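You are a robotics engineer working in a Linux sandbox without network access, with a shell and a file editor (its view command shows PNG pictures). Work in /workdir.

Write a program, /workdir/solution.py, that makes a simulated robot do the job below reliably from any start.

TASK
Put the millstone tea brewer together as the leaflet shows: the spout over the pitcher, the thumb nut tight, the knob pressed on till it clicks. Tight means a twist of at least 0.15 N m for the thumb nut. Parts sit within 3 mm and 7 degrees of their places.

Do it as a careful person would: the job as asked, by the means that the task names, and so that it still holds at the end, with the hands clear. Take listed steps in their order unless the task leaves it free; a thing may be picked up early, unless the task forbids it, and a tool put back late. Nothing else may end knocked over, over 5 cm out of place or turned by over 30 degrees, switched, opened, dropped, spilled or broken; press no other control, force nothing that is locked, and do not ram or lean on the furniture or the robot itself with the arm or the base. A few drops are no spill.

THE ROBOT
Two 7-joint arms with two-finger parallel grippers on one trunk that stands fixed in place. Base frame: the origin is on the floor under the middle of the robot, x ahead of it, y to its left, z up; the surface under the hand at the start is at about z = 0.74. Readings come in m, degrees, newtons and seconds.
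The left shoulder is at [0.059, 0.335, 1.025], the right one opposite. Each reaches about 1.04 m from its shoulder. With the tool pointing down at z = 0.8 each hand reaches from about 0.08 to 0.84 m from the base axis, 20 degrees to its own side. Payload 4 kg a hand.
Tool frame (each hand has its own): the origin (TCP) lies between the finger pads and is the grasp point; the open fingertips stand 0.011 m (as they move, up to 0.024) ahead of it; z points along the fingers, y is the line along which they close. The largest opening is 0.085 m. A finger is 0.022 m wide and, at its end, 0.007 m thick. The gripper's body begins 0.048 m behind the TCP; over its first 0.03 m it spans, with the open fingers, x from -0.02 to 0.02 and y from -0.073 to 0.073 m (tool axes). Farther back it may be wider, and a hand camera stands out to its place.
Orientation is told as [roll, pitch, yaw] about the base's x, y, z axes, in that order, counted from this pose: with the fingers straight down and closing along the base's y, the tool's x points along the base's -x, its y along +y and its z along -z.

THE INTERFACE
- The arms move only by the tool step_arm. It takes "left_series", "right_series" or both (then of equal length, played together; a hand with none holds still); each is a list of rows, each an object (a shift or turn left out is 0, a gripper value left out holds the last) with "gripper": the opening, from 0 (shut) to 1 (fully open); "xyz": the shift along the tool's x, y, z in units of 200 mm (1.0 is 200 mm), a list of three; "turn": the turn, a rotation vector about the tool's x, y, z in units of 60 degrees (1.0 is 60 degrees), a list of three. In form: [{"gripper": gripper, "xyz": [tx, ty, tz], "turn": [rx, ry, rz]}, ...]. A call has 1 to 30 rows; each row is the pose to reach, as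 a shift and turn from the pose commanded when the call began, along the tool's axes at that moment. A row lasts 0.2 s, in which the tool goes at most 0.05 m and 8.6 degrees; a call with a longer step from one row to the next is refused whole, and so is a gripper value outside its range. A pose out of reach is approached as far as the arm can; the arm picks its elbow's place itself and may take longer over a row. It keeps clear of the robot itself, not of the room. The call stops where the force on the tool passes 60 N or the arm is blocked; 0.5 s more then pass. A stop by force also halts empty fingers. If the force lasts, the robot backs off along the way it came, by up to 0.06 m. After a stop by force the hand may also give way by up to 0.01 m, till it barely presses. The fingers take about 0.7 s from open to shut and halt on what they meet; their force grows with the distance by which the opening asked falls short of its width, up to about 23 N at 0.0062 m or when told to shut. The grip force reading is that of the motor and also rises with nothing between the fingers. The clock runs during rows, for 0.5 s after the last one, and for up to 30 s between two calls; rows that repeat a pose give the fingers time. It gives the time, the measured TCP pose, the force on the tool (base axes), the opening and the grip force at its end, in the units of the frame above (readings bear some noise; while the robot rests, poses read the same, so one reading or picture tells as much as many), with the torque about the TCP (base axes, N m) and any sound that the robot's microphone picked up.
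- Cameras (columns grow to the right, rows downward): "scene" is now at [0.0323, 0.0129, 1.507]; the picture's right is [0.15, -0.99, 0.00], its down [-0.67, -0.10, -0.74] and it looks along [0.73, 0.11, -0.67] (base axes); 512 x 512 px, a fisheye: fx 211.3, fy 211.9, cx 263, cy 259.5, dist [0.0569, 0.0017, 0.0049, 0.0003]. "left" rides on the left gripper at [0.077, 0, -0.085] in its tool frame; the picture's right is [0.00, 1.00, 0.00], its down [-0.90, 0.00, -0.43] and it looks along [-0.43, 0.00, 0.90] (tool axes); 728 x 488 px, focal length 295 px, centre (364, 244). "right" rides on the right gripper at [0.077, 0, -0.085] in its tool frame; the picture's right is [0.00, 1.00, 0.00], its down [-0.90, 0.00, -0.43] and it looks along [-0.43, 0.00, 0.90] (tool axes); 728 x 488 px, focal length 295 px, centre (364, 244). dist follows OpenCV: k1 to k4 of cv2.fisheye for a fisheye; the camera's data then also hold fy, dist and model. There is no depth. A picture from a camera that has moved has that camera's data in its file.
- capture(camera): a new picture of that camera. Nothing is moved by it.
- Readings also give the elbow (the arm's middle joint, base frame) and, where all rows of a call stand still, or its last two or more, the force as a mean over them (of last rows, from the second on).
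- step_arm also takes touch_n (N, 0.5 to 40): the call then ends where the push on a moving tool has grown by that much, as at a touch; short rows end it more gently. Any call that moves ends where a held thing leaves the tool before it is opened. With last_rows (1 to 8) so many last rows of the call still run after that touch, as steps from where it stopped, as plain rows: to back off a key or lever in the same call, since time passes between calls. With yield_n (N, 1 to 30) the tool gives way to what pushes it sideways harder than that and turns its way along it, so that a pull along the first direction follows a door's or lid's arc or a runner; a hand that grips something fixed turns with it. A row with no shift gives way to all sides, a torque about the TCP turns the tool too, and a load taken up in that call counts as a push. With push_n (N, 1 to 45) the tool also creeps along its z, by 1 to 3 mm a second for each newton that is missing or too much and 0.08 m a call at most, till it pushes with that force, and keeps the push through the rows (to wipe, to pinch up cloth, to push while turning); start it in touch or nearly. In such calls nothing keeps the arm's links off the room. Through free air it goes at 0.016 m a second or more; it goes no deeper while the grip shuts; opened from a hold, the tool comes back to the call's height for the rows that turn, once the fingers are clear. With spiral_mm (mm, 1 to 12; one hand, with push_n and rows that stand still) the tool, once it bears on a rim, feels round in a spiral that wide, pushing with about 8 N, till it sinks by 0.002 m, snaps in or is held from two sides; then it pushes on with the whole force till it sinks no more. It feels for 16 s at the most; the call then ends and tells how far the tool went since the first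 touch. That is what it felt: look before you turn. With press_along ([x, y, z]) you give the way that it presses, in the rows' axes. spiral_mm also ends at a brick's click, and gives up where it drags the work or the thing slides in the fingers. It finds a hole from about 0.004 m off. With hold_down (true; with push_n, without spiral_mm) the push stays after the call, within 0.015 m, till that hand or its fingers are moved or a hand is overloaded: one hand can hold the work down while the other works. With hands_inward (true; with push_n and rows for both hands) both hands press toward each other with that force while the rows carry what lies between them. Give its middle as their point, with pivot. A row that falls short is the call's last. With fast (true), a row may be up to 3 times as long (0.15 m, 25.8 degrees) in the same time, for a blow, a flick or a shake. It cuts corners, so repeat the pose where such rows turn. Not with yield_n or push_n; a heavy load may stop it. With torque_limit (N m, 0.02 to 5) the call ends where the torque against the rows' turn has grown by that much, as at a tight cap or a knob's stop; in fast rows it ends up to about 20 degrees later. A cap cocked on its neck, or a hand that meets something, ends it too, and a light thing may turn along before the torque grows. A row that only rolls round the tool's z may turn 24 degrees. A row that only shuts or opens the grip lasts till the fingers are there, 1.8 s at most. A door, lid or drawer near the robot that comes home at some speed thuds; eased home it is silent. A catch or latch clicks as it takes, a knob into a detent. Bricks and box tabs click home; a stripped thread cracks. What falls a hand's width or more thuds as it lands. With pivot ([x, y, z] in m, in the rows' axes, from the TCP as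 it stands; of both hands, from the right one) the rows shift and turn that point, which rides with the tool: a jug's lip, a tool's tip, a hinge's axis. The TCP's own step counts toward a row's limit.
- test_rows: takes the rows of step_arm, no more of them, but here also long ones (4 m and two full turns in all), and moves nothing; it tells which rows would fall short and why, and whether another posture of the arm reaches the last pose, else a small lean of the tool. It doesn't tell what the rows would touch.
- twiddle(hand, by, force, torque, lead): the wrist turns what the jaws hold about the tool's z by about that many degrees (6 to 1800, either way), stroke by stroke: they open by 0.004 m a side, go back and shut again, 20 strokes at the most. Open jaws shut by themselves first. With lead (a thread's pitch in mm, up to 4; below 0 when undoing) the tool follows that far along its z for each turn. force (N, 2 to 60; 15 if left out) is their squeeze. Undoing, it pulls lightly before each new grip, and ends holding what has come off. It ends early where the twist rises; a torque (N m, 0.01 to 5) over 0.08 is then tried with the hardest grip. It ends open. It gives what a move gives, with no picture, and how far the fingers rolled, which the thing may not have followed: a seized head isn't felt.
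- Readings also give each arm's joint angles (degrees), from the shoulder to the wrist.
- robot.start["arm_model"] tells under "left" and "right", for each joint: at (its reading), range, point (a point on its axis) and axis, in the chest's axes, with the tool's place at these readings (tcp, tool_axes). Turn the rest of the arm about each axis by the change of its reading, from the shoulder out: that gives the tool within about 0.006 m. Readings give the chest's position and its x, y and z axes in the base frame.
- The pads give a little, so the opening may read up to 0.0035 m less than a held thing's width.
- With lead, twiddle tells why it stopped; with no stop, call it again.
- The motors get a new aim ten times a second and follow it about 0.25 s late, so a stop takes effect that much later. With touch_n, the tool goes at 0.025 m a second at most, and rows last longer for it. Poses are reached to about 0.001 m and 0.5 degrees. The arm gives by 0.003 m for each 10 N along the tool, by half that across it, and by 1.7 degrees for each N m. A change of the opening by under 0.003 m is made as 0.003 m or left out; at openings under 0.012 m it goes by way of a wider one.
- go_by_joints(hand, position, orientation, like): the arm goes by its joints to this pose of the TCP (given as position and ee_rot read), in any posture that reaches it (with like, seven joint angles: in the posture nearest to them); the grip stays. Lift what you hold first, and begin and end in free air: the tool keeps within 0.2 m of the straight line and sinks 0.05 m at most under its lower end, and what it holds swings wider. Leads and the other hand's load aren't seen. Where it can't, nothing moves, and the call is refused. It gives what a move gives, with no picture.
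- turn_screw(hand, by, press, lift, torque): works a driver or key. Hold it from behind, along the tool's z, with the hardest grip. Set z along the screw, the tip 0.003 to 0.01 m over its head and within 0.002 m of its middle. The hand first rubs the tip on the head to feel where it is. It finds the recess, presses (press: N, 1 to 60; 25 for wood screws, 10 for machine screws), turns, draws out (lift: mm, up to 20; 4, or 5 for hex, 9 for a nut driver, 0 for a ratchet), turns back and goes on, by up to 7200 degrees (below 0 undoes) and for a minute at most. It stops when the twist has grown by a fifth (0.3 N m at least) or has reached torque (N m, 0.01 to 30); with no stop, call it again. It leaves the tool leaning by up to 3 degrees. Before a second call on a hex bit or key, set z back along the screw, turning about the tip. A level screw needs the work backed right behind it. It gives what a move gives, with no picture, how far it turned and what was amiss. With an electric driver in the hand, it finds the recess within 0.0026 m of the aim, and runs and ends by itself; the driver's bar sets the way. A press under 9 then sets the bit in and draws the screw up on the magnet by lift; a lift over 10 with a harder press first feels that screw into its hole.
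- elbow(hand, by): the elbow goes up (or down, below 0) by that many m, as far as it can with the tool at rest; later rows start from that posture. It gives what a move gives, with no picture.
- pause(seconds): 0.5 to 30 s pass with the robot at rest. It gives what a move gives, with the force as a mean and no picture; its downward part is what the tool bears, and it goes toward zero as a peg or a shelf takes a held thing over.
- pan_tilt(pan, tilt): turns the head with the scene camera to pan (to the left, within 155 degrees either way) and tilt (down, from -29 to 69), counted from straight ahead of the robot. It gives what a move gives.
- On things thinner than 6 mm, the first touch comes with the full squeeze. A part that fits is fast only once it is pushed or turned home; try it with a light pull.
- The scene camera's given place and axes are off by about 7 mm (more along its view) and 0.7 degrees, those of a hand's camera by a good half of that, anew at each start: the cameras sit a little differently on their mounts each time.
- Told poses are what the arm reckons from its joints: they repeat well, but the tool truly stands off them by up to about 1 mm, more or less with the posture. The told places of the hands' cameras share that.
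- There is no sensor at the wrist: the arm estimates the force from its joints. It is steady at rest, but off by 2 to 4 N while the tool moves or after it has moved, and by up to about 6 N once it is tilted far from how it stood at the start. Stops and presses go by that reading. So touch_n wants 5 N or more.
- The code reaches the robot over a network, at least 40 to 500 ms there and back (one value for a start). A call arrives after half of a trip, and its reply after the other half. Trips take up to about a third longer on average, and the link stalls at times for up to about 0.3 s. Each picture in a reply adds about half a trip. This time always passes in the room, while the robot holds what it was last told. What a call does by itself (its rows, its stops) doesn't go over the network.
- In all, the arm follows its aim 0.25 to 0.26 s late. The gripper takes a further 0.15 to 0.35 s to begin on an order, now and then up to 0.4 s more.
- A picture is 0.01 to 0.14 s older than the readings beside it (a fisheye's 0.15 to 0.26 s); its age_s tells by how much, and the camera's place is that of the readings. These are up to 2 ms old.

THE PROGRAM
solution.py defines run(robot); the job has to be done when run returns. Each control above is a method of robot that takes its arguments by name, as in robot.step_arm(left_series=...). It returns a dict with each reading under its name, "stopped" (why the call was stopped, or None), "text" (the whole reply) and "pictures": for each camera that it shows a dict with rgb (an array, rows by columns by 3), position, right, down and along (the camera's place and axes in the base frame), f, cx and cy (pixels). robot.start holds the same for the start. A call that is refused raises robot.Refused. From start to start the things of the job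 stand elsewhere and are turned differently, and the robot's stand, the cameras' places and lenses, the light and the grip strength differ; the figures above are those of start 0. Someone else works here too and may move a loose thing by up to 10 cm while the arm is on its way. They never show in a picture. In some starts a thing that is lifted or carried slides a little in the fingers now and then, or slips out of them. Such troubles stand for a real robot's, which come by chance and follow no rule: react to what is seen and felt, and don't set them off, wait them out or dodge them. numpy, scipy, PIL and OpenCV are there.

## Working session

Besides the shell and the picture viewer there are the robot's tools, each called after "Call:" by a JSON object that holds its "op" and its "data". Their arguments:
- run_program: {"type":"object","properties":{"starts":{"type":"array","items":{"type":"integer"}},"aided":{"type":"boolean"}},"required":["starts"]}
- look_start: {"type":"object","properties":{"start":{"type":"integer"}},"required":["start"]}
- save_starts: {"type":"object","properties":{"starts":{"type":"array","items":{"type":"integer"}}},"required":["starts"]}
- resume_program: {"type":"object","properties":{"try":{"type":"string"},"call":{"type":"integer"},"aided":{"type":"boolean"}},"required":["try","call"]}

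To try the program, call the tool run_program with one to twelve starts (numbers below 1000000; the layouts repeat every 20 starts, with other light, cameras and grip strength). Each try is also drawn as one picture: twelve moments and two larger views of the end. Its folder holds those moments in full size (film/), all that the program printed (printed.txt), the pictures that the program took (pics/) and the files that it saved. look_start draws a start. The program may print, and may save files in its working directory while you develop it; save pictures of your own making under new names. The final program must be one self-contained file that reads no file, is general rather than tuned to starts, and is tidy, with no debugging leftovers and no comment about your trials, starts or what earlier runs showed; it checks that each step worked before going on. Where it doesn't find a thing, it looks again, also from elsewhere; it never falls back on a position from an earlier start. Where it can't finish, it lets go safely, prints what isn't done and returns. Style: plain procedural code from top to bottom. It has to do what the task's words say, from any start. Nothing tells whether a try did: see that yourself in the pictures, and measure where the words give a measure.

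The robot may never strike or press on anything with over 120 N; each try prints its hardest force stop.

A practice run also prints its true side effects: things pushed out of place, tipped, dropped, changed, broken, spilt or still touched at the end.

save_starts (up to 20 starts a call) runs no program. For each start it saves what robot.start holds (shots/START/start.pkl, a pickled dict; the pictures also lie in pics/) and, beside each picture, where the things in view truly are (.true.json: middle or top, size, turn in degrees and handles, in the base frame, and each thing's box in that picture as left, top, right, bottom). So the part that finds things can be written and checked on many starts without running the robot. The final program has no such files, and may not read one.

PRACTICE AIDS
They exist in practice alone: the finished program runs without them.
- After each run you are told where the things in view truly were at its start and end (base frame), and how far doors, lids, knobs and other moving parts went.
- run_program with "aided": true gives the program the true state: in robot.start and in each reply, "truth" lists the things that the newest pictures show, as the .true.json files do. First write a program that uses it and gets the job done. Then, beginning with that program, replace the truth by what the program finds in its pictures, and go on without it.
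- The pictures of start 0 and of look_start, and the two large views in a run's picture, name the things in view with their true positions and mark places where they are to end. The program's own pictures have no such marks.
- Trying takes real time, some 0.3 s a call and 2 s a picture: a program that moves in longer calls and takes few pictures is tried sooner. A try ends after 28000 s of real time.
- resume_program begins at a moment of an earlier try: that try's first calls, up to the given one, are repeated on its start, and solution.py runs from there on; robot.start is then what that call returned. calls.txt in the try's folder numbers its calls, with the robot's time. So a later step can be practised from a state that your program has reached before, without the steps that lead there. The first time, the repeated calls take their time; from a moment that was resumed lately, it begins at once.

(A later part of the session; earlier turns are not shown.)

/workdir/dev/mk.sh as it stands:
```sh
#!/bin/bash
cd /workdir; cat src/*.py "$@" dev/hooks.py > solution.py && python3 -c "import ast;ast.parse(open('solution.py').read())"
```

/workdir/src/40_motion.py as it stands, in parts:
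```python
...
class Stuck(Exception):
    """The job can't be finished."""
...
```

Call:
{"op": "run_program", "data": {"starts": [100,101,102,103,104,105,106,107,108,109,110,111]}}

```text
start 100: the program ran to its end; ended at 864 s after 531 calls; force stops 0; side effects: none; picture: runs/024_start100/film.png
truly, at the start (base frame, m): brewer base middle [0.609, 0.209, 0.749], turned 84.0 degrees; brewer pillar middle [0.592, 0.382, 0.788], turned -86.0 degrees; brewer pitcher middle [0.664, 0.419, 0.764], turned -160.0 degrees; brewer cup middle [0.429, -0.102, 0.754], turned -57.0 degrees; spouted mill bed middle [0.461, 0.381, 0.75], turned 63.0 degrees; nylon washer middle [0.45, 0.269, 0.768], turned 90.0 degrees; millstone bowl middle [0.629, 0.024, 0.771], turned -159.0 degrees; crank handle middle [0.382, 0.164, 0.766], turned -123.0 degrees; infuser basket middle [0.451, 0.102, 0.758], turned 68.0 degrees; millstone lid middle [0.549, -0.077, 0.752], turned 84.0 degrees; thumb nut middle [0.646, 0.233, 0.764], turned -99.0 degrees; lid knob middle [0.51, 0.021, 0.75], turned 69.0 degrees; parts holder middle [0.451, 0.227, 0.757], turned -90.0 degrees; oolong packet middle [0.535, -0.22, 0.757], turned -86.0 degrees; boxed cup pair middle [0.435, -0.22, 0.759], turned -90.0 degrees; brewer leaflet middle [0.775, 0.205, 0.886], turned -90.0 degrees
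truly, at the end (base frame, m): brewer base middle [0.609, 0.209, 0.749], turned 84.0 degrees; brewer pillar middle [0.602, 0.145, 0.796], turned -94.0 degrees; brewer pitcher middle [0.611, 0.225, 0.778], turned -7.0 degrees; brewer cup middle [0.617, 0.29, 0.768], turned -22.0 degrees; spouted mill bed middle [0.603, 0.157, 0.832], turned 85.0 degrees; millstone bowl middle [0.601, 0.134, 0.859], turned -97.0 degrees; crank handle middle [0.597, 0.102, 0.894], turned -119.0 degrees; infuser basket middle [0.602, 0.145, 0.88], turned 76.0 degrees; millstone lid middle [0.603, 0.145, 0.904], turned 109.0 degrees; lid knob middle [0.603, 0.145, 0.918], turned 82.0 degrees; shipping carton back bottom flap middle [0.451, -0.565, 0.751], turned to 0.0 degrees (shut 90.0, open 0.0); shipping carton front bottom flap middle [0.451, -0.425, 0.742], turned to 0.0 degrees (shut 90.0, open 0.0); shipping carton back wall middle [0.535, -0.565, 0.751], turned to 178.0 degrees (shut 90.0, open 0.0); shipping carton left bottom flap middle [0.455, -0.395, 0.748], turned to 0.0 degrees (shut 90.0, open 0.0); red tape gun middle [0.529, -0.79, 0.769], turned 0.0 degrees; shipping carton left wall middle [0.535, -0.395, 0.748], turned to 2.0 degrees (shut 90.0, open 0.0)
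truly, parts that move: shipping carton back bottom flap turns from 90 (shut) to 0 (open) degrees: 0 at the start, 0 to 0 on the way, 0 at the end; shipping carton front bottom flap turns from 90 (shut) to 0 (open) degrees: 0 at the start, 0 to 0 on the way, 0 at the end; shipping carton back wall turns from 90 (shut) to 0 (open) degrees: 178 at the start, 178 to 178 on the way, 178 at the end; shipping carton left bottom flap turns from 90 (shut) to 0 (open) degrees: 0 at the start, 0 to 0 on the way, 0 at the end; shipping carton left wall turns from 90 (shut) to 0 (open) degrees: 2 at the start, 2 to 2 on the way, 2 at the end
The brewer is put together.

start 101: the program ran to its end; ended at 1130 s after 744 calls; force stops 0; side effects: none; picture: runs/024_start101/film.png
truly, at the start (base frame, m): brewer base middle [0.514, 0.036, 0.749], turned -37.0 degrees; brewer pillar middle [0.475, 0.243, 0.788], turned -151.0 degrees; brewer pitcher middle [0.416, 0.168, 0.764], turned -61.0 degrees; brewer cup middle [0.654, 0.061, 0.754], turned -47.0 degrees; spouted mill bed middle [0.303, 0.111, 0.75], turned 22.0 degrees; nylon washer middle [0.443, -0.053, 0.768], turned 120.0 degrees; millstone bowl middle [0.693, -0.035, 0.771], turned 133.0 degrees; crank handle middle [0.603, 0.085, 0.766], turned -133.0 degrees; infuser basket middle [0.637, -0.207, 0.758], turned -42.0 degrees; millstone lid middle [0.715, -0.137, 0.752], turned 44.0 degrees; thumb nut middle [0.34, 0.154, 0.746], turned -30.0 degrees; lid knob middle [0.359, 0.196, 0.75], turned -35.0 degrees; brewer leaflet middle [0.686, 0.198, 0.886], turned -45.0 degrees; parts holder middle [0.464, -0.09, 0.757], turned -60.0 degrees
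truly, at the end (base frame, m): brewer base middle [0.514, 0.036, 0.749], turned -37.0 degrees; brewer pitcher middle [0.527, 0.027, 0.778], turned -127.0 degrees; brewer cup middle [0.578, -0.011, 0.768], turned 5.0 degrees; spouted mill bed middle [0.472, 0.067, 0.832], turned -36.0 degrees; millstone bowl middle [0.453, 0.082, 0.859], turned 143.0 degrees; crank handle middle [0.427, 0.102, 0.894], turned -151.0 degrees; infuser basket middle [0.462, 0.075, 0.88], turned -7.0 degrees; millstone lid middle [0.462, 0.075, 0.904], turned 73.0 degrees; lid knob middle [0.462, 0.075, 0.918], turned -42.0 degrees
truly, parts that move: shipping carton left top flap turns from 90 (shut) to 0 (open) degrees: 0 at the start, 0 to 0 on the way, 0 at the end
the cup is not where it was; trying again
the fingers did not close on the washer; trying again
the fingers did not close on the washer; trying again
the fingers did not close on the washer; trying again
the fingers did not close on the washer; trying again
The brewer is put together.

start 102: the program ran to its end; ended at 983 s after 572 calls; force stops 0; side effects: none; picture: runs/024_start102/film.png
truly, at the start (base frame, m): brewer base middle [0.508, 0.213, 0.749], turned -86.0 degrees; brewer pillar middle [0.606, 0.28, 0.788], turned -15.0 degrees; brewer pitcher middle [0.59, 0.404, 0.764], turned -26.0 degrees; brewer cup middle [0.608, 0.111, 0.754], turned 89.0 degrees; spouted mill bed middle [0.354, 0.39, 0.75], turned -83.0 degrees; nylon washer middle [0.397, 0.27, 0.768], turned 88.0 degrees; millstone bowl middle [0.567, -0.021, 0.771], turned 111.0 degrees; crank handle middle [0.415, 0.036, 0.766], turned -85.0 degrees; infuser basket middle [0.354, 0.104, 0.758], turned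 105.0 degrees; millstone lid middle [0.37, -0.029, 0.752], turned 133.0 degrees; thumb nut middle [0.343, 0.209, 0.746], turned 146.0 degrees; lid knob middle [0.478, 0.403, 0.75], turned -117.0 degrees; parts holder middle [0.395, 0.228, 0.757], turned -92.0 degrees; brewer leaflet middle [0.722, 0.205, 0.886], turned -90.0 degrees; oolong packet middle [0.485, -0.22, 0.757], turned -86.0 degrees; boxed cup pair middle [0.385, -0.22, 0.759], turned -90.0 degrees
truly, at the end (base frame, m): brewer base middle [0.508, 0.213, 0.749], turned -86.0 degrees; brewer pillar middle [0.503, 0.277, 0.796], turned 5.0 degrees; brewer pitcher middle [0.508, 0.197, 0.778], turned -174.0 degrees; brewer cup middle [0.513, 0.134, 0.768], turned 153.0 degrees; spouted mill bed middle [0.504, 0.265, 0.832], turned -85.0 degrees; millstone bowl middle [0.503, 0.289, 0.859], turned 94.0 degrees; crank handle middle [0.5, 0.321, 0.894], turned -51.0 degrees; millstone lid middle [0.502, 0.278, 0.904], turned 174.0 degrees; lid knob middle [0.502, 0.278, 0.918], turned -161.0 degrees; shipping carton back bottom flap middle [0.401, -0.565, 0.751], turned to 0.0 degrees (shut 90.0, open 0.0); shipping carton front bottom flap middle [0.401, -0.425, 0.742], turned to 0.0 degrees (shut 90.0, open 0.0); shipping carton back wall middle [0.485, -0.565, 0.751], turned to 178.0 degrees (shut 90.0, open 0.0); shipping carton left bottom flap middle [0.405, -0.395, 0.748], turned to 0.0 degrees (shut 90.0, open 0.0); red tape gun middle [0.479, -0.79, 0.769], turned 0.0 degrees; shipping carton middle [0.485, -0.425, 0.742], turned -90.0 degrees; shipping carton left wall middle [0.485, -0.395, 0.748], turned to 2.0 degrees (shut 90.0, open 0.0)
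truly, parts that move: shipping carton back bottom flap turns from 90 (shut) to 0 (open) degrees: 0 at the start, 0 to 0 on the way, 0 at the end; shipping carton front bottom flap turns from 90 (shut) to 0 (open) degrees: 0 at the start, 0 to 0 on the way, 0 at the end; shipping carton back wall turns from 90 (shut) to 0 (open) degrees: 178 at the start, 178 to 178 on the way, 178 at the end; shipping carton left bottom flap turns from 90 (shut) to 0 (open) degrees: 0 at the start, 0 to 0 on the way, 0 at the end; shipping carton left wall turns from 90 (shut) to 0 (open) degrees: 2 at the start, 2 to 2 on the way, 2 at the end
the fingers did not close on the washer; trying again
The brewer is put together.

start 103: the program ran to its end; ended at 337 s after 164 calls; force stops 0; side effects: none; picture: runs/024_start103/film.png
truly, at the start (base frame, m): brewer base middle [0.472, 0.12, 0.749], turned -91.0 degrees; brewer pillar middle [0.544, 0.282, 0.788], turned 49.0 degrees; brewer pitcher middle [0.466, 0.292, 0.764], turned -91.0 degrees; brewer cup middle [0.568, 0.044, 0.754], turned 90.0 degrees; spouted mill bed middle [0.296, 0.335, 0.75], turned -31.0 degrees; nylon washer middle [0.331, 0.204, 0.768], turned 89.0 degrees; millstone bowl middle [0.473, -0.063, 0.771], turned 162.0 degrees; crank handle middle [0.382, 0.039, 0.766], turned -169.0 degrees; infuser basket middle [0.312, 0.028, 0.758], turned -127.0 degrees; millstone lid middle [0.345, -0.145, 0.752], turned 30.0 degrees; thumb nut middle [0.411, 0.374, 0.746], turned -174.0 degrees; lid knob middle [0.396, -0.069, 0.75], turned -8.0 degrees; boxed caddy middle [0.535, -0.27, 0.76], turned -86.0 degrees; brewer leaflet middle [0.675, 0.155, 0.886], turned -90.0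 degrees; oolong packet middle [0.435, -0.27, 0.757], turned -86.0 degrees; boxed cup pair middle [0.335, -0.27, 0.759], turned -90.0 degrees
truly, at the end (base frame, m): brewer base middle [0.472, 0.12, 0.749], turned -91.0 degrees; brewer pillar middle [0.473, 0.183, 0.796], turned -1.0 degrees; brewer pitcher middle [0.45, 0.324, 0.765], turned -170.0 degrees; brewer cup middle [0.568, 0.044, 0.754], turned 90.0 degrees; spouted mill bed middle [0.296, 0.335, 0.75], turned -31.0 degrees; nylon washer middle [0.331, 0.204, 0.768], turned 89.0 degrees; millstone bowl middle [0.473, -0.063, 0.771], turned 162.0 degrees; infuser basket middle [0.312, 0.028, 0.758], turned -127.0 degrees; millstone lid middle [0.345, -0.145, 0.752], turned 30.0 degrees; thumb nut middle [0.411, 0.374, 0.746], turned -174.0 degrees; shipping carton back bottom flap middle [0.351, -0.615, 0.751], turned to 0.0 degrees (shut 90.0, open 0.0); shipping carton front bottom flap middle [0.351, -0.475, 0.742], turned to 0.0 degrees (shut 90.0, open 0.0); shipping carton back wall middle [0.435, -0.615, 0.751], turned to 178.0 degrees (shut 90.0, open 0.0); shipping carton left bottom flap middle [0.355, -0.445, 0.748], turned to 0.0 degrees (shut 90.0, open 0.0); shipping carton middle [0.435, -0.475, 0.742], turned -90.0 degrees; shipping carton left wall middle [0.435, -0.445, 0.748], turned to 2.0 degrees (shut 90.0, open 0.0)
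truly, parts that move: shipping carton back bottom flap turns from 90 (shut) to 0 (open) degrees: 0 at the start, 0 to 0 on the way, 0 at the end; shipping carton front bottom flap turns from 90 (shut) to 0 (open) degrees: 0 at the start, 0 to 0 on the way, 0 at the end; shipping carton back wall turns from 90 (shut) to 0 (open) degrees: 178 at the start, 178 to 178 on the way, 178 at the end; shipping carton left bottom flap turns from 90 (shut) to 0 (open) degrees: 0 at the start, 0 to 0 on the way, 0 at the end; shipping carton left wall turns from 90 (shut) to 0 (open) degrees: 2 at the start, 2 to 2 on the way, 2 at the end
the pitcher slipped from the fingers; trying again
the left hand does not get to the pitcher; trying again
the left hand has no clear way; trying again
the left hand does not get to the pitcher; trying again
the left hand has no clear way; trying again
the left hand has no clear way; trying again
the left hand has no clear way; trying again
the left hand has no clear way; trying again
the left hand has no clear way; trying again
Stopped: the pitcher could not be placed
the left hand can't make room
Not done: pitcher, cup, bed, washer, nut, bowl, basket, lid, handle, knob

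start 104: the program ran to its end; ended at 995 s after 578 calls; force stops 0; side effects: none; picture: runs/024_start104/film.png
truly, at the start (base frame, m): brewer base middle [0.515, 0.205, 0.749], turned -90.0 degrees; brewer pillar middle [0.519, 0.366, 0.788], turned 160.0 degrees; brewer pitcher middle [0.598, 0.396, 0.764], turned 71.0 degrees; brewer cup middle [0.539, 0.037, 0.754], turned 16.0 degrees; spouted mill bed middle [0.403, 0.393, 0.75], turned 86.0 degrees; nylon washer middle [0.391, 0.273, 0.768], turned 86.0 degrees; millstone bowl middle [0.573, -0.057, 0.771], turned -106.0 degrees; crank handle middle [0.54, 0.433, 0.766], turned 135.0 degrees; infuser basket middle [0.403, 0.075, 0.758], turned 75.0 degrees; millstone lid middle [0.372, -0.038, 0.752], turned -137.0 degrees; thumb nut middle [0.322, 0.13, 0.746], turned 111.0 degrees; lid knob middle [0.607, 0.248, 0.75], turned 68.0 degrees; parts holder middle [0.388, 0.231, 0.757], turned -94.0 degrees; oolong packet middle [0.485, -0.22, 0.757], turned -86.0 degrees; brewer leaflet middle [0.722, 0.169, 0.886], turned -88.0 degrees; boxed cup pair middle [0.385, -0.22, 0.759], turned -90.0 degrees
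truly, at the end (base frame, m): brewer base middle [0.515, 0.205, 0.749], turned -90.0 degrees; brewer pillar middle [0.515, 0.269, 0.796], turned -179.0 degrees; brewer pitcher middle [0.515, 0.189, 0.778], turned 179.0 degrees; brewer cup middle [0.515, 0.125, 0.768], turned 25.0 degrees; spouted mill bed middle [0.516, 0.257, 0.832], turned -90.0 degrees; millstone bowl middle [0.516, 0.281, 0.859], turned 90.0 degrees; crank handle middle [0.516, 0.313, 0.894], turned 114.0 degrees; millstone lid middle [0.516, 0.269, 0.904], turned -92.0 degrees; lid knob middle [0.516, 0.269, 0.918], turned 98.0 degrees; shipping carton back bottom flap middle [0.401, -0.565, 0.751], turned to 0.0 degrees (shut 90.0, open 0.0); shipping carton front bottom flap middle [0.401, -0.425, 0.742], turned to 0.0 degrees (shut 90.0, open 0.0); shipping carton back wall middle [0.485, -0.565, 0.751], turned to 178.0 degrees (shut 90.0, open 0.0); shipping carton left bottom flap middle [0.405, -0.395, 0.748], turned to 0.0 degrees (shut 90.0, open 0.0); red tape gun middle [0.479, -0.79, 0.769], turned 0.0 degrees; shipping carton left wall middle [0.485, -0.395, 0.748], turned to 2.0 degrees (shut 90.0, open 0.0); shipping carton back top flap middle [0.569, -0.565, 0.751], turned to 0.0 degrees (shut 90.0, open 0.0)
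truly, parts that move: shipping carton back bottom flap turns from 90 (shut) to 0 (open) degrees: 0 at the start, 0 to 0 on the way, 0 at the end; shipping carton front bottom flap turns from 90 (shut) to 0 (open) degrees: 0 at the start, 0 to 0 on the way, 0 at the end; shipping carton back wall turns from 90 (shut) to 0 (open) degrees: 178 at the start, 178 to 178 on the way, 178 at the end; shipping carton left bottom flap turns from 90 (shut) to 0 (open) degrees: 0 at the start, 0 to 0 on the way, 0 at the end; shipping carton left wall turns from 90 (shut) to 0 (open) degrees: 2 at the start, 2 to 2 on the way, 2 at the end; shipping carton back top flap turns from 90 (shut) to 0 (open) degrees: 0 at the start, 0 to 0 on the way, 0 at the end
the fingers did not close on the washer; trying again
The brewer is put together.

start 105: the program ran to its end; ended at 971 s after 555 calls; force stops 0; side effects: none; picture: runs/024_start105/film.png
truly, at the start (base frame, m): brewer base middle [0.467, 0.145, 0.749], turned -89.0 degrees; brewer pillar middle [0.489, 0.38, 0.788], turned -50.0 degrees; brewer pitcher middle [0.499, 0.305, 0.764], turned 6.0 degrees; brewer cup middle [0.567, 0.059, 0.754], turned -8.0 degrees; spouted mill bed middle [0.333, 0.323, 0.75], turned 74.0 degrees; nylon washer middle [0.335, 0.217, 0.768], turned 90.0 degrees; millstone bowl middle [0.494, -0.097, 0.771], turned -84.0 degrees; crank handle middle [0.575, 0.2, 0.766], turned 170.0 degrees; infuser basket middle [0.3, 0.026, 0.758], turned 28.0 degrees; millstone lid middle [0.381, -0.127, 0.752], turned 92.0 degrees; thumb nut middle [0.419, 0.103, 0.764], turned 1.0 degrees; lid knob middle [0.386, 0.15, 0.75], turned 28.0 degrees; brewer leaflet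 middle [0.68, 0.137, 0.886], turned -90.0 degrees; parts holder middle [0.335, 0.175, 0.757], turned -90.0 degrees; oolong packet middle [0.435, -0.27, 0.757], turned -86.0 degrees; boxed caddy middle [0.535, -0.27, 0.76], turned -86.0 degrees
truly, at the end (base frame, m): brewer base middle [0.467, 0.145, 0.749], turned -89.0 degrees; brewer pitcher middle [0.468, 0.129, 0.778], turned -178.0 degrees; brewer cup middle [0.469, 0.064, 0.768], turned 54.0 degrees; spouted mill bed middle [0.467, 0.197, 0.832], turned -87.0 degrees; millstone bowl middle [0.466, 0.22, 0.859], turned 91.0 degrees; crank handle middle [0.466, 0.253, 0.894], turned -126.0 degrees; millstone lid middle [0.466, 0.209, 0.904], turned 129.0 degrees; lid knob middle [0.466, 0.209, 0.918], turned 49.0 degrees; shipping carton back bottom flap middle [0.351, -0.615, 0.751], turned to 0.0 degrees (shut 90.0, open 0.0); shipping carton front bottom flap middle [0.351, -0.475, 0.742], turned to 0.0 degrees (shut 90.0, open 0.0); shipping carton back wall middle [0.435, -0.615, 0.751], turned to 178.0 degrees (shut 90.0, open 0.0); shipping carton left bottom flap middle [0.355, -0.445, 0.748], turned to 0.0 degrees (shut 90.0, open 0.0); shipping carton middle [0.435, -0.475, 0.742], turned -90.0 degrees; shipping carton left wall middle [0.435, -0.445, 0.748], turned to 2.0 degrees (shut 90.0, open 0.0); shipping carton back top flap middle [0.519, -0.615, 0.751], turned to 0.0 degrees (shut 90.0, open 0.0); red tape gun middle [0.429, -0.84, 0.769], turned 0.0 degrees
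truly, parts that move: shipping carton back bottom flap turns from 90 (shut) to 0 (open) degrees: 0 at the start, 0 to 0 on the way, 0 at the end; shipping carton front bottom flap turns from 90 (shut) to 0 (open) degrees: 0 at the start, 0 to 0 on the way, 0 at the end; shipping carton back wall turns from 90 (shut) to 0 (open) degrees: 178 at the start, 178 to 178 on the way, 178 at the end; shipping carton left bottom flap turns from 90 (shut) to 0 (open) degrees: 0 at the start, 0 to 0 on the way, 0 at the end; shipping carton left wall turns from 90 (shut) to 0 (open) degrees: 2 at the start, 2 to 2 on the way, 2 at the end; shipping carton back top flap turns from 90 (shut) to 0 (open) degrees: 0 at the start, 0 to 0 on the way, 0 at the end
The brewer is put together.

start 106: the program ran to its end; ended at 926 s after 537 calls; force stops 0; side effects: none; picture: runs/024_start106/film.png
truly, at the start (base frame, m): brewer base middle [0.459, 0.028, 0.749], turned -94.0 degrees; brewer pillar middle [0.487, 0.181, 0.788], turned 0.0 degrees; brewer pitcher middle [0.502, 0.274, 0.764], turned 122.0 degrees; brewer cup middle [0.562, -0.102, 0.754], turned 88.0 degrees; spouted mill bed middle [0.347, 0.242, 0.75], turned 80.0 degrees; nylon washer middle [0.308, 0.109, 0.768], turned 102.0 degrees; millstone bowl middle [0.526, -0.225, 0.771], turned -124.0 degrees; crank handle middle [0.371, 0.139, 0.766], turned -13.0 degrees; infuser basket middle [0.321, -0.054, 0.758], turned 83.0 degrees; millstone lid middle [0.367, -0.15, 0.752], turned 1.0 degrees; thumb nut middle [0.429, 0.28, 0.746], turned -22.0 degrees; lid knob middle [0.418, -0.233, 0.75], turned -3.0 degrees; brewer leaflet middle [0.671, 0.031, 0.886], turned -90.0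 degrees; parts holder middle [0.317, 0.068, 0.757], turned -78.0 degrees; oolong packet middle [0.435, -0.37, 0.757], turned -86.0 degrees; boxed caddy middle [0.535, -0.37, 0.76], turned -86.0 degrees
truly, at the end (base frame, m): brewer base middle [0.459, 0.028, 0.749], turned -94.0 degrees; brewer pillar middle [0.464, 0.092, 0.796], turned -3.0 degrees; brewer pitcher middle [0.458, 0.012, 0.778], turned 173.0 degrees; brewer cup middle [0.453, -0.051, 0.768], turned 125.0 degrees; spouted mill bed middle [0.463, 0.081, 0.832], turned -93.0 degrees; nylon washer middle [0.464, 0.092, 0.83], turned 111.0 degrees; millstone bowl middle [0.464, 0.104, 0.859], turned 86.0 degrees; crank handle middle [0.466, 0.137, 0.894], turned -53.0 degrees; millstone lid middle [0.464, 0.094, 0.904], turned 17.0 degrees; thumb nut middle [0.464, 0.092, 0.839], turned -71.0 degrees; shipping carton front bottom flap middle [0.351, -0.575, 0.742], turned to 0.0 degrees (shut 90.0, open 0.0); shipping carton left bottom flap middle [0.355, -0.545, 0.748], turned to 0.0 degrees (shut 90.0, open 0.0); shipping carton back bottom flap middle [0.351, -0.715, 0.751], turned to 0.0 degrees (shut 90.0, open 0.0); shipping carton left wall middle [0.435, -0.545, 0.748], turned to 2.0 degrees (shut 90.0, open 0.0); shipping carton back wall middle [0.435, -0.715, 0.751], turned to 178.0 degrees (shut 90.0, open 0.0); boxed cup pair middle [0.335, -0.37, 0.759], turned -90.0 degrees
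truly, parts that move: shipping carton front bottom flap turns from 90 (shut) to 0 (open) degrees: 0 at the start, 0 to 0 on the way, 0 at the end; shipping carton left bottom flap turns from 90 (shut) to 0 (open) degrees: 0 at the start, 0 to 0 on the way, 0 at the end; shipping carton back bottom flap turns from 90 (shut) to 0 (open) degrees: 0 at the start, 0 to 0 on the way, 0 at the end; shipping carton left wall turns from 90 (shut) to 0 (open) degrees: 2 at the start, 2 to 2 on the way, 2 at the end; shipping carton back wall turns from 90 (shut) to 0 (open) degrees: 178 at the start, 178 to 178 on the way, 178 at the end
The brewer is put together.

start 107: the program ran to its end; ended at 1090 s after 586 calls; force stops 0; side effects: none; picture: runs/024_start107/film.png
truly, at the start (base frame, m): brewer base middle [0.405, 0.217, 0.749], turned -88.0 degrees; brewer pillar middle [0.503, 0.25, 0.788], turned 43.0 degrees; brewer pitcher middle [0.426, 0.401, 0.764], turned -149.0 degrees; brewer cup middle [0.466, 0.048, 0.754], turned 101.0 degrees; spouted mill bed middle [0.291, 0.409, 0.75], turned 90.0 degrees; nylon washer middle [0.299, 0.308, 0.768], turned 93.0 degrees; millstone bowl middle [0.477, -0.05, 0.771], turned 74.0 degrees; infuser basket middle [0.288, 0.111, 0.758], turned -27.0 degrees; millstone lid middle [0.389, 0.021, 0.752], turned 0.0 degrees; thumb nut middle [0.279, 0.026, 0.746], turned 48.0 degrees; boxed caddy middle [0.485, -0.22, 0.76], turned -86.0 degrees; oolong packet middle [0.385, -0.22, 0.757], turned -86.0 degrees; brewer leaflet middle [0.626, 0.17, 0.886], turned -91.0 degrees; boxed cup pair middle [0.285, -0.22, 0.759], turned -90.0 degrees; parts holder middle [0.301, 0.266, 0.757], turned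 -87.0 degrees; carton leaflet middle [0.625, -0.445, 0.886], turned -90.0 degrees
truly, at the end (base frame, m): brewer base middle [0.405, 0.217, 0.749], turned -89.0 degrees; brewer pitcher middle [0.405, 0.201, 0.778], turned 180.0 degrees; brewer cup middle [0.406, 0.137, 0.768], turned 109.0 degrees; spouted mill bed middle [0.404, 0.27, 0.832], turned -87.0 degrees; millstone bowl middle [0.403, 0.293, 0.859], turned 92.0 degrees; crank handle middle [0.402, 0.326, 0.894], turned 117.0 degrees; millstone lid middle [0.403, 0.282, 0.904], turned 32.0 degrees; lid knob middle [0.403, 0.282, 0.918], turned 41.0 degrees; shipping carton back bottom flap middle [0.301, -0.565, 0.751], turned to 0.0 degrees (shut 90.0, open 0.0); shipping carton back wall middle [0.385, -0.565, 0.751], turned to 178.0 degrees (shut 90.0, open 0.0); shipping carton front bottom flap middle [0.301, -0.425, 0.742], turned to 0.0 degrees (shut 90.0, open 0.0); shipping carton left bottom flap middle [0.305, -0.395, 0.748], turned to 0.0 degrees (shut 90.0, open 0.0); red tape gun middle [0.379, -0.79, 0.769], turned 0.0 degrees; shipping carton back top flap middle [0.469, -0.565, 0.751], turned to 0.0 degrees (shut 90.0, open 0.0); shipping carton middle [0.385, -0.425, 0.742], turned -90.0 degrees; shipping carton left wall middle [0.385, -0.395, 0.748], turned to 2.0 degrees (shut 90.0, open 0.0)
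truly, parts that move: shipping carton left top flap turns from 90 (shut) to 0 (open) degrees: 0 at the start, 0 to 0 on the way, 0 at the end; shipping carton back bottom flap turns from 90 (shut) to 0 (open) degrees: 0 at the start, 0 to 0 on the way, 0 at the end; shipping carton back wall turns from 90 (shut) to 0 (open) degrees: 178 at the start, 178 to 178 on the way, 178 at the end; shipping carton front bottom flap turns from 90 (shut) to 0 (open) degrees: 0 at the start, 0 to 0 on the way, 0 at the end; shipping carton left bottom flap turns from 90 (shut) to 0 (open) degrees: 0 at the start, 0 to 0 on the way, 0 at the end; shipping carton back top flap turns from 90 (shut) to 0 (open) degrees: 0 at the start, 0 to 0 on the way, 0 at the end; shipping carton left wall turns from 90 (shut) to 0 (open) degrees: 2 at the start, 2 to 2 on the way, 2 at the end
the pitcher is not where it was; trying again
the nut slipped from the fingers; trying again
The brewer is put together.

start 108: the program ran to its end; ended at 941 s after 557 calls; force stops 0; side effects: none; picture: runs/024_start108/film.png
truly, at the start (base frame, m): brewer base middle [0.387, 0.134, 0.749], turned -94.0 degrees; brewer pillar middle [0.397, 0.335, 0.788], turned -93.0 degrees; brewer pitcher middle [0.504, 0.326, 0.764], turned -98.0 degrees; brewer cup middle [0.492, 0.005, 0.754], turned 167.0 degrees; spouted mill bed middle [0.28, 0.354, 0.75], turned 86.0 degrees; nylon washer middle [0.286, 0.248, 0.768], turned 64.0 degrees; millstone bowl middle [0.529, -0.115, 0.771], turned -20.0 degrees; crank handle middle [0.477, 0.19, 0.766], turned -137.0 degrees; infuser basket middle [0.275, 0.057, 0.758], turned 72.0 degrees; millstone lid middle [0.415, -0.129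, 0.752], turned -154.0 degrees; thumb nut middle [0.271, -0.043, 0.746], turned 149.0 degrees; lid knob middle [0.496, 0.264, 0.75], turned -20.0 degrees; brewer leaflet middle [0.625, 0.155, 0.886], turned -90.0 degrees; boxed caddy middle [0.485, -0.27, 0.76], turned -86.0 degrees; oolong packet middle [0.385, -0.27, 0.757], turned -86.0 degrees; boxed cup pair middle [0.285, -0.27, 0.759], turned -90.0 degrees
truly, at the end (base frame, m): brewer base middle [0.387, 0.134, 0.749], turned -94.0 degrees; brewer pitcher middle [0.385, 0.118, 0.778], turned 170.0 degrees; brewer cup middle [0.382, 0.055, 0.768], turned -157.0 degrees; spouted mill bed middle [0.391, 0.187, 0.832], turned -94.0 degrees; millstone bowl middle [0.392, 0.21, 0.859], turned 87.0 degrees; crank handle middle [0.394, 0.243, 0.894], turned -149.0 degrees; millstone lid middle [0.391, 0.199, 0.904], turned -128.0 degrees; lid knob middle [0.391, 0.199, 0.918], turned -33.0 degrees; shipping carton back bottom flap middle [0.301, -0.615, 0.751], turned to 0.0 degrees (shut 90.0, open 0.0); shipping carton back wall middle [0.385, -0.615, 0.751], turned to 178.0 degrees (shut 90.0, open 0.0); shipping carton front bottom flap middle [0.301, -0.475, 0.742], turned to 0.0 degrees (shut 90.0, open 0.0); shipping carton left bottom flap middle [0.305, -0.445, 0.748], turned to 0.0 degrees (shut 90.0, open 0.0); shipping carton middle [0.385, -0.475, 0.742], turned -90.0 degrees; shipping carton left wall middle [0.385, -0.445, 0.748], turned to 2.0 degrees (shut 90.0, open 0.0); shipping carton back top flap middle [0.469, -0.615, 0.751], turned to 0.0 degrees (shut 90.0, open 0.0); red tape gun middle [0.379, -0.84, 0.769], turned 0.0 degrees
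truly, parts that move: shipping carton back bottom flap turns from 90 (shut) to 0 (open) degrees: 0 at the start, 0 to 0 on the way, 0 at the end; shipping carton back wall turns from 90 (shut) to 0 (open) degrees: 178 at the start, 178 to 178 on the way, 178 at the end; shipping carton front bottom flap turns from 90 (shut) to 0 (open) degrees: 0 at the start, 0 to 0 on the way, 0 at the end; shipping carton left bottom flap turns from 90 (shut) to 0 (open) degrees: 0 at the start, 0 to 0 on the way, 0 at the end; shipping carton left wall turns from 90 (shut) to 0 (open) degrees: 2 at the start, 2 to 2 on the way, 2 at the end; shipping carton back top flap turns from 90 (shut) to 0 (open) degrees: 0 at the start, 0 to 0 on the way, 0 at the end
the bowl is not where it was; trying again
The brewer is put together.

start 109: the program ran to its end; ended at 1051 s after 609 calls; force stops 0; side effects: none; picture: runs/024_start109/film.png
truly, at the start (base frame, m): brewer base middle [0.401, 0.081, 0.749], turned -93.0 degrees; brewer pillar middle [0.425, 0.298, 0.788], turned -125.0 degrees; brewer pitcher middle [0.501, 0.121, 0.764], turned -87.0 degrees; brewer cup middle [0.508, -0.004, 0.754], turned 83.0 degrees; spouted mill bed middle [0.313, 0.275, 0.75], turned -3.0 degrees; nylon washer middle [0.278, 0.171, 0.768], turned 89.0 degrees; millstone bowl middle [0.465, -0.135, 0.771], turned 28.0 degrees; crank handle middle [0.349, -0.205, 0.766], turned -132.0 degrees; infuser basket middle [0.276, 0.011, 0.758], turned 98.0 degrees; millstone lid middle [0.355, -0.141, 0.752], turned 89.0 degrees; thumb nut middle [0.222, 0.14, 0.746], turned -145.0 degrees; lid knob middle [0.517, 0.256, 0.75], turned -159.0 degrees; brewer leaflet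 middle [0.625, 0.105, 0.886], turned -90.0 degrees; boxed caddy middle [0.485, -0.32, 0.76], turned -86.0 degrees; oolong packet middle [0.385, -0.32, 0.757], turned -86.0 degrees; parts holder middle [0.278, 0.129, 0.757], turned -91.0 degrees
truly, at the end (base frame, m): brewer base middle [0.401, 0.082, 0.749], turned -93.0 degrees; brewer pitcher middle [0.4, 0.066, 0.778], turned 177.0 degrees; brewer cup middle [0.396, 0.002, 0.768], turned 129.0 degrees; spouted mill bed middle [0.405, 0.134, 0.832], turned -91.0 degrees; millstone bowl middle [0.406, 0.158, 0.859], turned 87.0 degrees; crank handle middle [0.407, 0.19, 0.894], turned -116.0 degrees; infuser basket middle [0.405, 0.145, 0.88], turned 125.0 degrees; millstone lid middle [0.406, 0.145, 0.904], turned 116.0 degrees; lid knob middle [0.406, 0.145, 0.918], turned -76.0 degrees; shipping carton back bottom flap middle [0.301, -0.665, 0.751], turned to 0.0 degrees (shut 90.0, open 0.0); shipping carton front bottom flap middle [0.301, -0.525, 0.742], turned to 0.0 degrees (shut 90.0, open 0.0); shipping carton left bottom flap middle [0.305, -0.495, 0.748], turned to 0.0 degrees (shut 90.0, open 0.0); shipping carton back wall middle [0.385, -0.665, 0.751], turned to 178.0 degrees (shut 90.0, open 0.0); shipping carton left wall middle [0.385, -0.495, 0.748], turned to 2.0 degrees (shut 90.0, open 0.0); shipping carton back top flap middle [0.469, -0.665, 0.751], turned to 0.0 degrees (shut 90.0, open 0.0); shipping carton front top flap middle [0.469, -0.525, 0.742], turned to 0.0 degrees (shut 90.0, open 0.0)
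truly, parts that move: shipping carton back bottom flap turns from 90 (shut) to 0 (open) degrees: 0 at the start, 0 to 0 on the way, 0 at the end; shipping carton front bottom flap turns from 90 (shut) to 0 (open) degrees: 0 at the start, 0 to 0 on the way, 0 at the end; shipping carton left bottom flap turns from 90 (shut) to 0 (open) degrees: 0 at the start, 0 to 0 on the way, 0 at the end; shipping carton back wall turns from 90 (shut) to 0 (open) degrees: 178 at the start, 178 to 178 on the way, 178 at the end; shipping carton left wall turns from 90 (shut) to 0 (open) degrees: 2 at the start, 2 to 2 on the way, 2 at the end; shipping carton back top flap turns from 90 (shut) to 0 (open) degrees: 0 at the start, 0 to 0 on the way, 0 at the end; shipping carton front top flap turns from 90 (shut) to 0 (open) degrees: 0 at the start, 0 to 0 on the way, 0 at the end
the washer slipped from the fingers; trying again
The brewer is put together.

start 110: the program ran to its end; ended at 1068 s after 593 calls; force stops 0; side effects: none; picture: runs/024_start110/film.png
truly, at the start (base frame, m): brewer base middle [0.554, 0.023, 0.749], turned -84.0 degrees; brewer pillar middle [0.661, 0.075, 0.788], turned 135.0 degrees; brewer pitcher middle [0.654, 0.265, 0.764], turned -134.0 degrees; brewer cup middle [0.636, -0.139, 0.754], turned 95.0 degrees; spouted mill bed middle [0.479, 0.235, 0.75], turned 77.0 degrees; nylon washer middle [0.44, 0.107, 0.768], turned 93.0 degrees; millstone bowl middle [0.553, -0.233, 0.771], turned 18.0 degrees; crank handle middle [0.652, -0.053, 0.766], turned -51.0 degrees; infuser basket middle [0.424, -0.064, 0.758], turned 68.0 degrees; millstone lid middle [0.452, -0.238, 0.752], turned -19.0 degrees; thumb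 nut middle [0.633, 0.199, 0.746], turned -110.0 degrees; lid knob middle [0.585, 0.199, 0.75], turned -1.0 degrees; oolong packet middle [0.535, -0.37, 0.757], turned -86.0 degrees; boxed cup pair middle [0.435, -0.37, 0.759], turned -90.0 degrees; boxed caddy middle [0.635, -0.37, 0.76], turned -86.0 degrees; parts holder middle [0.442, 0.065, 0.757], turned -87.0 degrees
truly, at the end (base frame, m): brewer base middle [0.554, 0.023, 0.749], turned -84.0 degrees; brewer pitcher middle [0.557, 0.008, 0.778], turned -178.0 degrees; brewer cup middle [0.563, -0.055, 0.768], turned 62.0 degrees; spouted mill bed middle [0.549, 0.075, 0.832], turned -83.0 degrees; millstone bowl middle [0.546, 0.098, 0.859], turned 96.0 degrees; crank handle middle [0.543, 0.13, 0.894], turned -39.0 degrees; millstone lid middle [0.549, 0.085, 0.904], turned 8.0 degrees; lid knob middle [0.549, 0.085, 0.918], turned -66.0 degrees; shipping carton front bottom flap middle [0.451, -0.575, 0.742], turned to 0.0 degrees (shut 90.0, open 0.0); shipping carton left bottom flap middle [0.455, -0.545, 0.748], turned to 0.0 degrees (shut 90.0, open 0.0); shipping carton back bottom flap middle [0.451, -0.715, 0.751], turned to 0.0 degrees (shut 90.0, open 0.0); boxed cup pair middle [0.435, -0.37, 0.759], turned -90.0 degrees; shipping carton middle [0.535, -0.575, 0.742], turned -90.0 degrees; shipping carton left wall middle [0.535, -0.545, 0.748], turned to 2.0 degrees (shut 90.0, open 0.0); shipping carton back wall middle [0.535, -0.715, 0.751], turned to 178.0 degrees (shut 90.0, open 0.0); oolong packet middle [0.535, -0.37, 0.757], turned -86.0 degrees
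truly, parts that move: shipping carton left wall turns from 90 (shut) to 0 (open) degrees: 2 at the start, 2 to 2 on the way, 2 at the end; shipping carton front bottom flap turns from 90 (shut) to 0 (open) degrees: 0 at the start, 0 to 0 on the way, 0 at the end; shipping carton left bottom flap turns from 90 (shut) to 0 (open) degrees: 0 at the start, 0 to 0 on the way, 0 at the end; shipping carton back bottom flap turns from 90 (shut) to 0 (open) degrees: 0 at the start, 0 to 0 on the way, 0 at the end; shipping carton back wall turns from 90 (shut) to 0 (open) degrees: 178 at the start, 178 to 178 on the way, 178 at the end
The brewer is put together.

start 111: the program ran to its end; ended at 796 s after 531 calls; force stops 0; side effects: none; picture: runs/024_start111/film.png
truly, at the start (base frame, m): brewer base middle [0.44, 0.096, 0.749], turned -97.0 degrees; brewer pillar middle [0.476, 0.305, 0.788], turned -164.0 degrees; brewer pitcher middle [0.555, 0.295, 0.764], turned 2.0 degrees; brewer cup middle [0.565, 0.024, 0.754], turned 87.0 degrees; spouted mill bed middle [0.339, 0.311, 0.75], turned -177.0 degrees; nylon washer middle [0.321, 0.209, 0.768], turned 86.0 degrees; millstone bowl middle [0.404, -0.092, 0.771], turned 81.0 degrees; crank handle middle [0.533, 0.103, 0.766], turned 153.0 degrees; infuser basket middle [0.405, -0.198, 0.758], turned -161.0 degrees; millstone lid middle [0.312, -0.041, 0.752], turned -91.0 degrees; thumb nut middle [0.432, 0.078, 0.76], turned -35.0 degrees; lid knob middle [0.48, -0.168, 0.75], turned -77.0 degrees; brewer leaflet middle [0.675, 0.105, 0.886], turned -90.0 degrees; boxed caddy middle [0.535, -0.32, 0.76], turned -86.0 degrees; oolong packet middle [0.435, -0.32, 0.757], turned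 -86.0 degrees; parts holder middle [0.318, 0.167, 0.757], turned -94.0 degrees
truly, at the end (base frame, m): brewer base middle [0.44, 0.096, 0.749], turned -97.0 degrees; brewer pitcher middle [0.438, 0.079, 0.778], turned 173.0 degrees; brewer cup middle [0.431, 0.016, 0.768], turned 130.0 degrees; spouted mill bed middle [0.447, 0.147, 0.832], turned -94.0 degrees; millstone bowl middle [0.45, 0.17, 0.859], turned 82.0 degrees; crank handle middle [0.454, 0.203, 0.894], turned 126.0 degrees; millstone lid middle [0.448, 0.159, 0.904], turned -56.0 degrees; lid knob middle [0.448, 0.159, 0.918], turned -54.0 degrees; shipping carton back bottom flap middle [0.351, -0.665, 0.751], turned to 0.0 degrees (shut 90.0, open 0.0); shipping carton front bottom flap middle [0.351, -0.525, 0.742], turned to 0.0 degrees (shut 90.0, open 0.0); shipping carton left bottom flap middle [0.355, -0.495, 0.748], turned to 0.0 degrees (shut 90.0, open 0.0); shipping carton back wall middle [0.435, -0.665, 0.751], turned to 178.0 degrees (shut 90.0, open 0.0); shipping carton middle [0.435, -0.525, 0.742], turned -90.0 degrees; shipping carton left wall middle [0.435, -0.495, 0.748], turned to 2.0 degrees (shut 90.0, open 0.0); shipping carton back top flap middle [0.519, -0.665, 0.751], turned to 0.0 degrees (shut 90.0, open 0.0); boxed cup pair middle [0.335, -0.32, 0.759], turned -90.0 degrees
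truly, parts that move: shipping carton back bottom flap turns from 90 (shut) to 0 (open) degrees: 0 at the start, 0 to 0 on the way, 0 at the end; shipping carton front bottom flap turns from 90 (shut) to 0 (open) degrees: 0 at the start, 0 to 0 on the way, 0 at the end; shipping carton left bottom flap turns from 90 (shut) to 0 (open) degrees: 0 at the start, 0 to 0 on the way, 0 at the end; shipping carton back wall turns from 90 (shut) to 0 (open) degrees: 178 at the start, 178 to 178 on the way, 178 at the end; shipping carton left wall turns from 90 (shut) to 0 (open) degrees: 2 at the start, 2 to 2 on the way, 2 at the end; shipping carton back top flap turns from 90 (shut) to 0 (open) degrees: 0 at the start, 0 to 0 on the way, 0 at the end
The brewer is put together.
```

View /workdir/runs/024_start103/film.png

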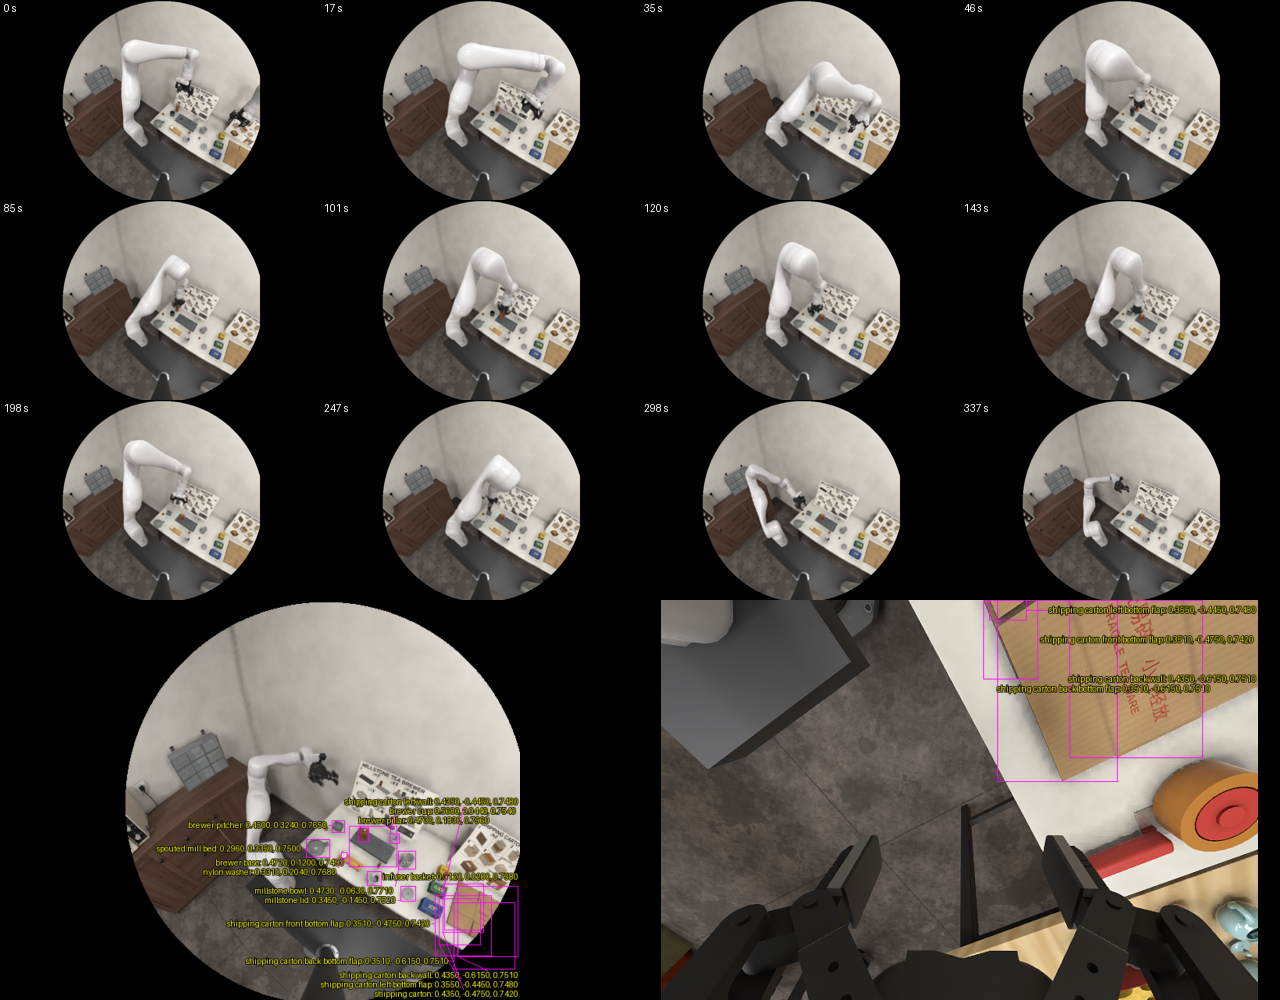

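```bash
cd /workdir && ls runs/024_start103 runs/024_start103/film; sed -n 60,170p runs/024_start103/calls.txt | cut -c1-110 | grep -v -E "pause|capture" | head -70
```

```text
runs/024_start103:
calls.txt
film
film.png
pics
printed.txt
solution.py

runs/024_start103/film:
00_0s.png
01_17s.png
02_35s.png
03_46s.png
04_85s.png
05_101s.png
06_120s.png
07_143s.png
08_198s.png
09_247s.png
10_298s.png
11_337s.png
60 97.7 s test_rows
61 99.3 s step_arm
64 102.5 s step_arm
65 103.5 s step_arm
66 104.4 s step_arm
67 106.3 s step_arm
70 109.5 s step_arm
71 111.7 s step_arm
74 113.5 s test_rows
75 114.8 s step_arm
78 117.8 s test_rows
79 120.4 s step_arm
82 122.3 s test_rows
83 123.8 s step_arm
86 126.7 s step_arm
87 129.1 s step_arm
88 130.4 s step_arm
89 132.7 s step_arm
92 135.6 s step_arm
93 137.4 s test_rows
94 139.4 s step_arm
95 142.5 s step_arm
96 144.1 s step_arm
97 146.4 s step_arm
98 146.7 s test_rows
99 149.8 s step_arm
102 151.7 s test_rows
103 155.2 s step_arm
106 157.0 s test_rows
107 160.5 s step_arm
110 162.4 s test_rows
111 165.8 s step_arm
114 197.5 s test_rows
115 199.2 s step_arm
118 201.1 s test_rows
119 204.4 s step_arm
122 206.4 s test_rows
123 209.9 s step_arm
126 211.8 s test_rows
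127 215.5 s step_arm
130 247.3 s test_rows
131 252.8 s step_arm
132 254.6 s step_arm
135 256.4 s test_rows
136 258.8 s step_arm
139 266.3 s step_arm
140 267.4 s step_arm
141 268.3 s step_arm
142 269.5 s step_arm
143 272.9 s step_arm
144 273.8 s step_arm
145 280.5 s step_arm
146 283.7 s test_rows
147 289.2 s step_arm
148 293.1 s step_arm
151 295.3 s test_rows
152 297.6 s step_arm
155 304.0 s step_arm
156 305.0 s step_arm
157 306.2 s step_arm
158 307.1 s step_arm
159 308.9 s step_arm
160 314.7 s step_arm
161 320.6 s step_arm
162 325.6 s step_arm
163 331.3 s step_arm
164 337.1 s step_arm
```

View /workdir/runs/024_start106/film.png

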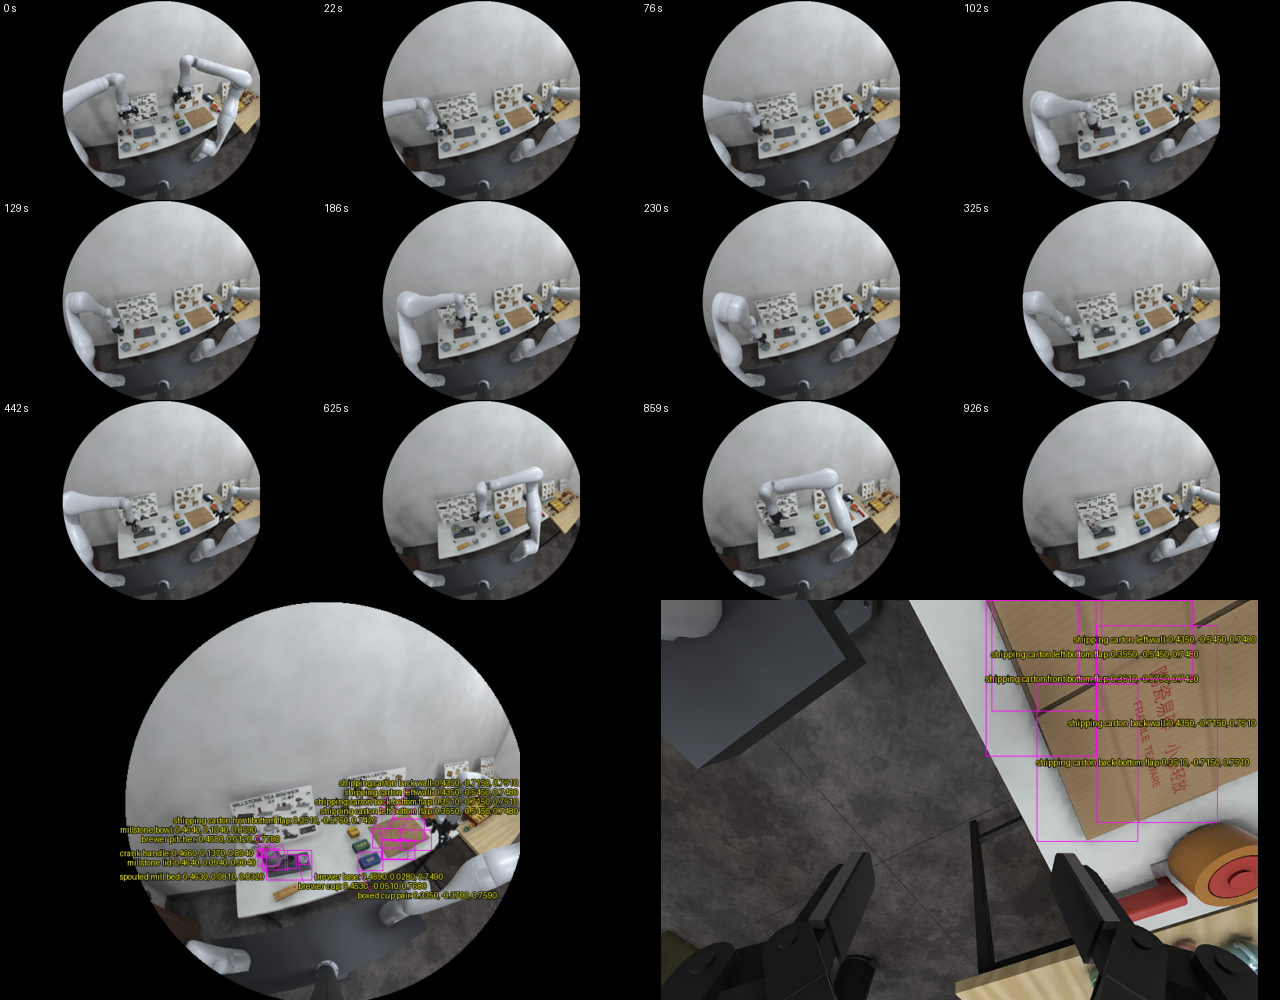

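```bash
cd /workdir && cat > dev/short_main.py <<'E'
_mount = mount
def mount(name):
    if name == "nut": raise Stuck("short")
    _mount(name)
E
dev/mk.sh dev/short_main.py
```

```text
(no output)
```

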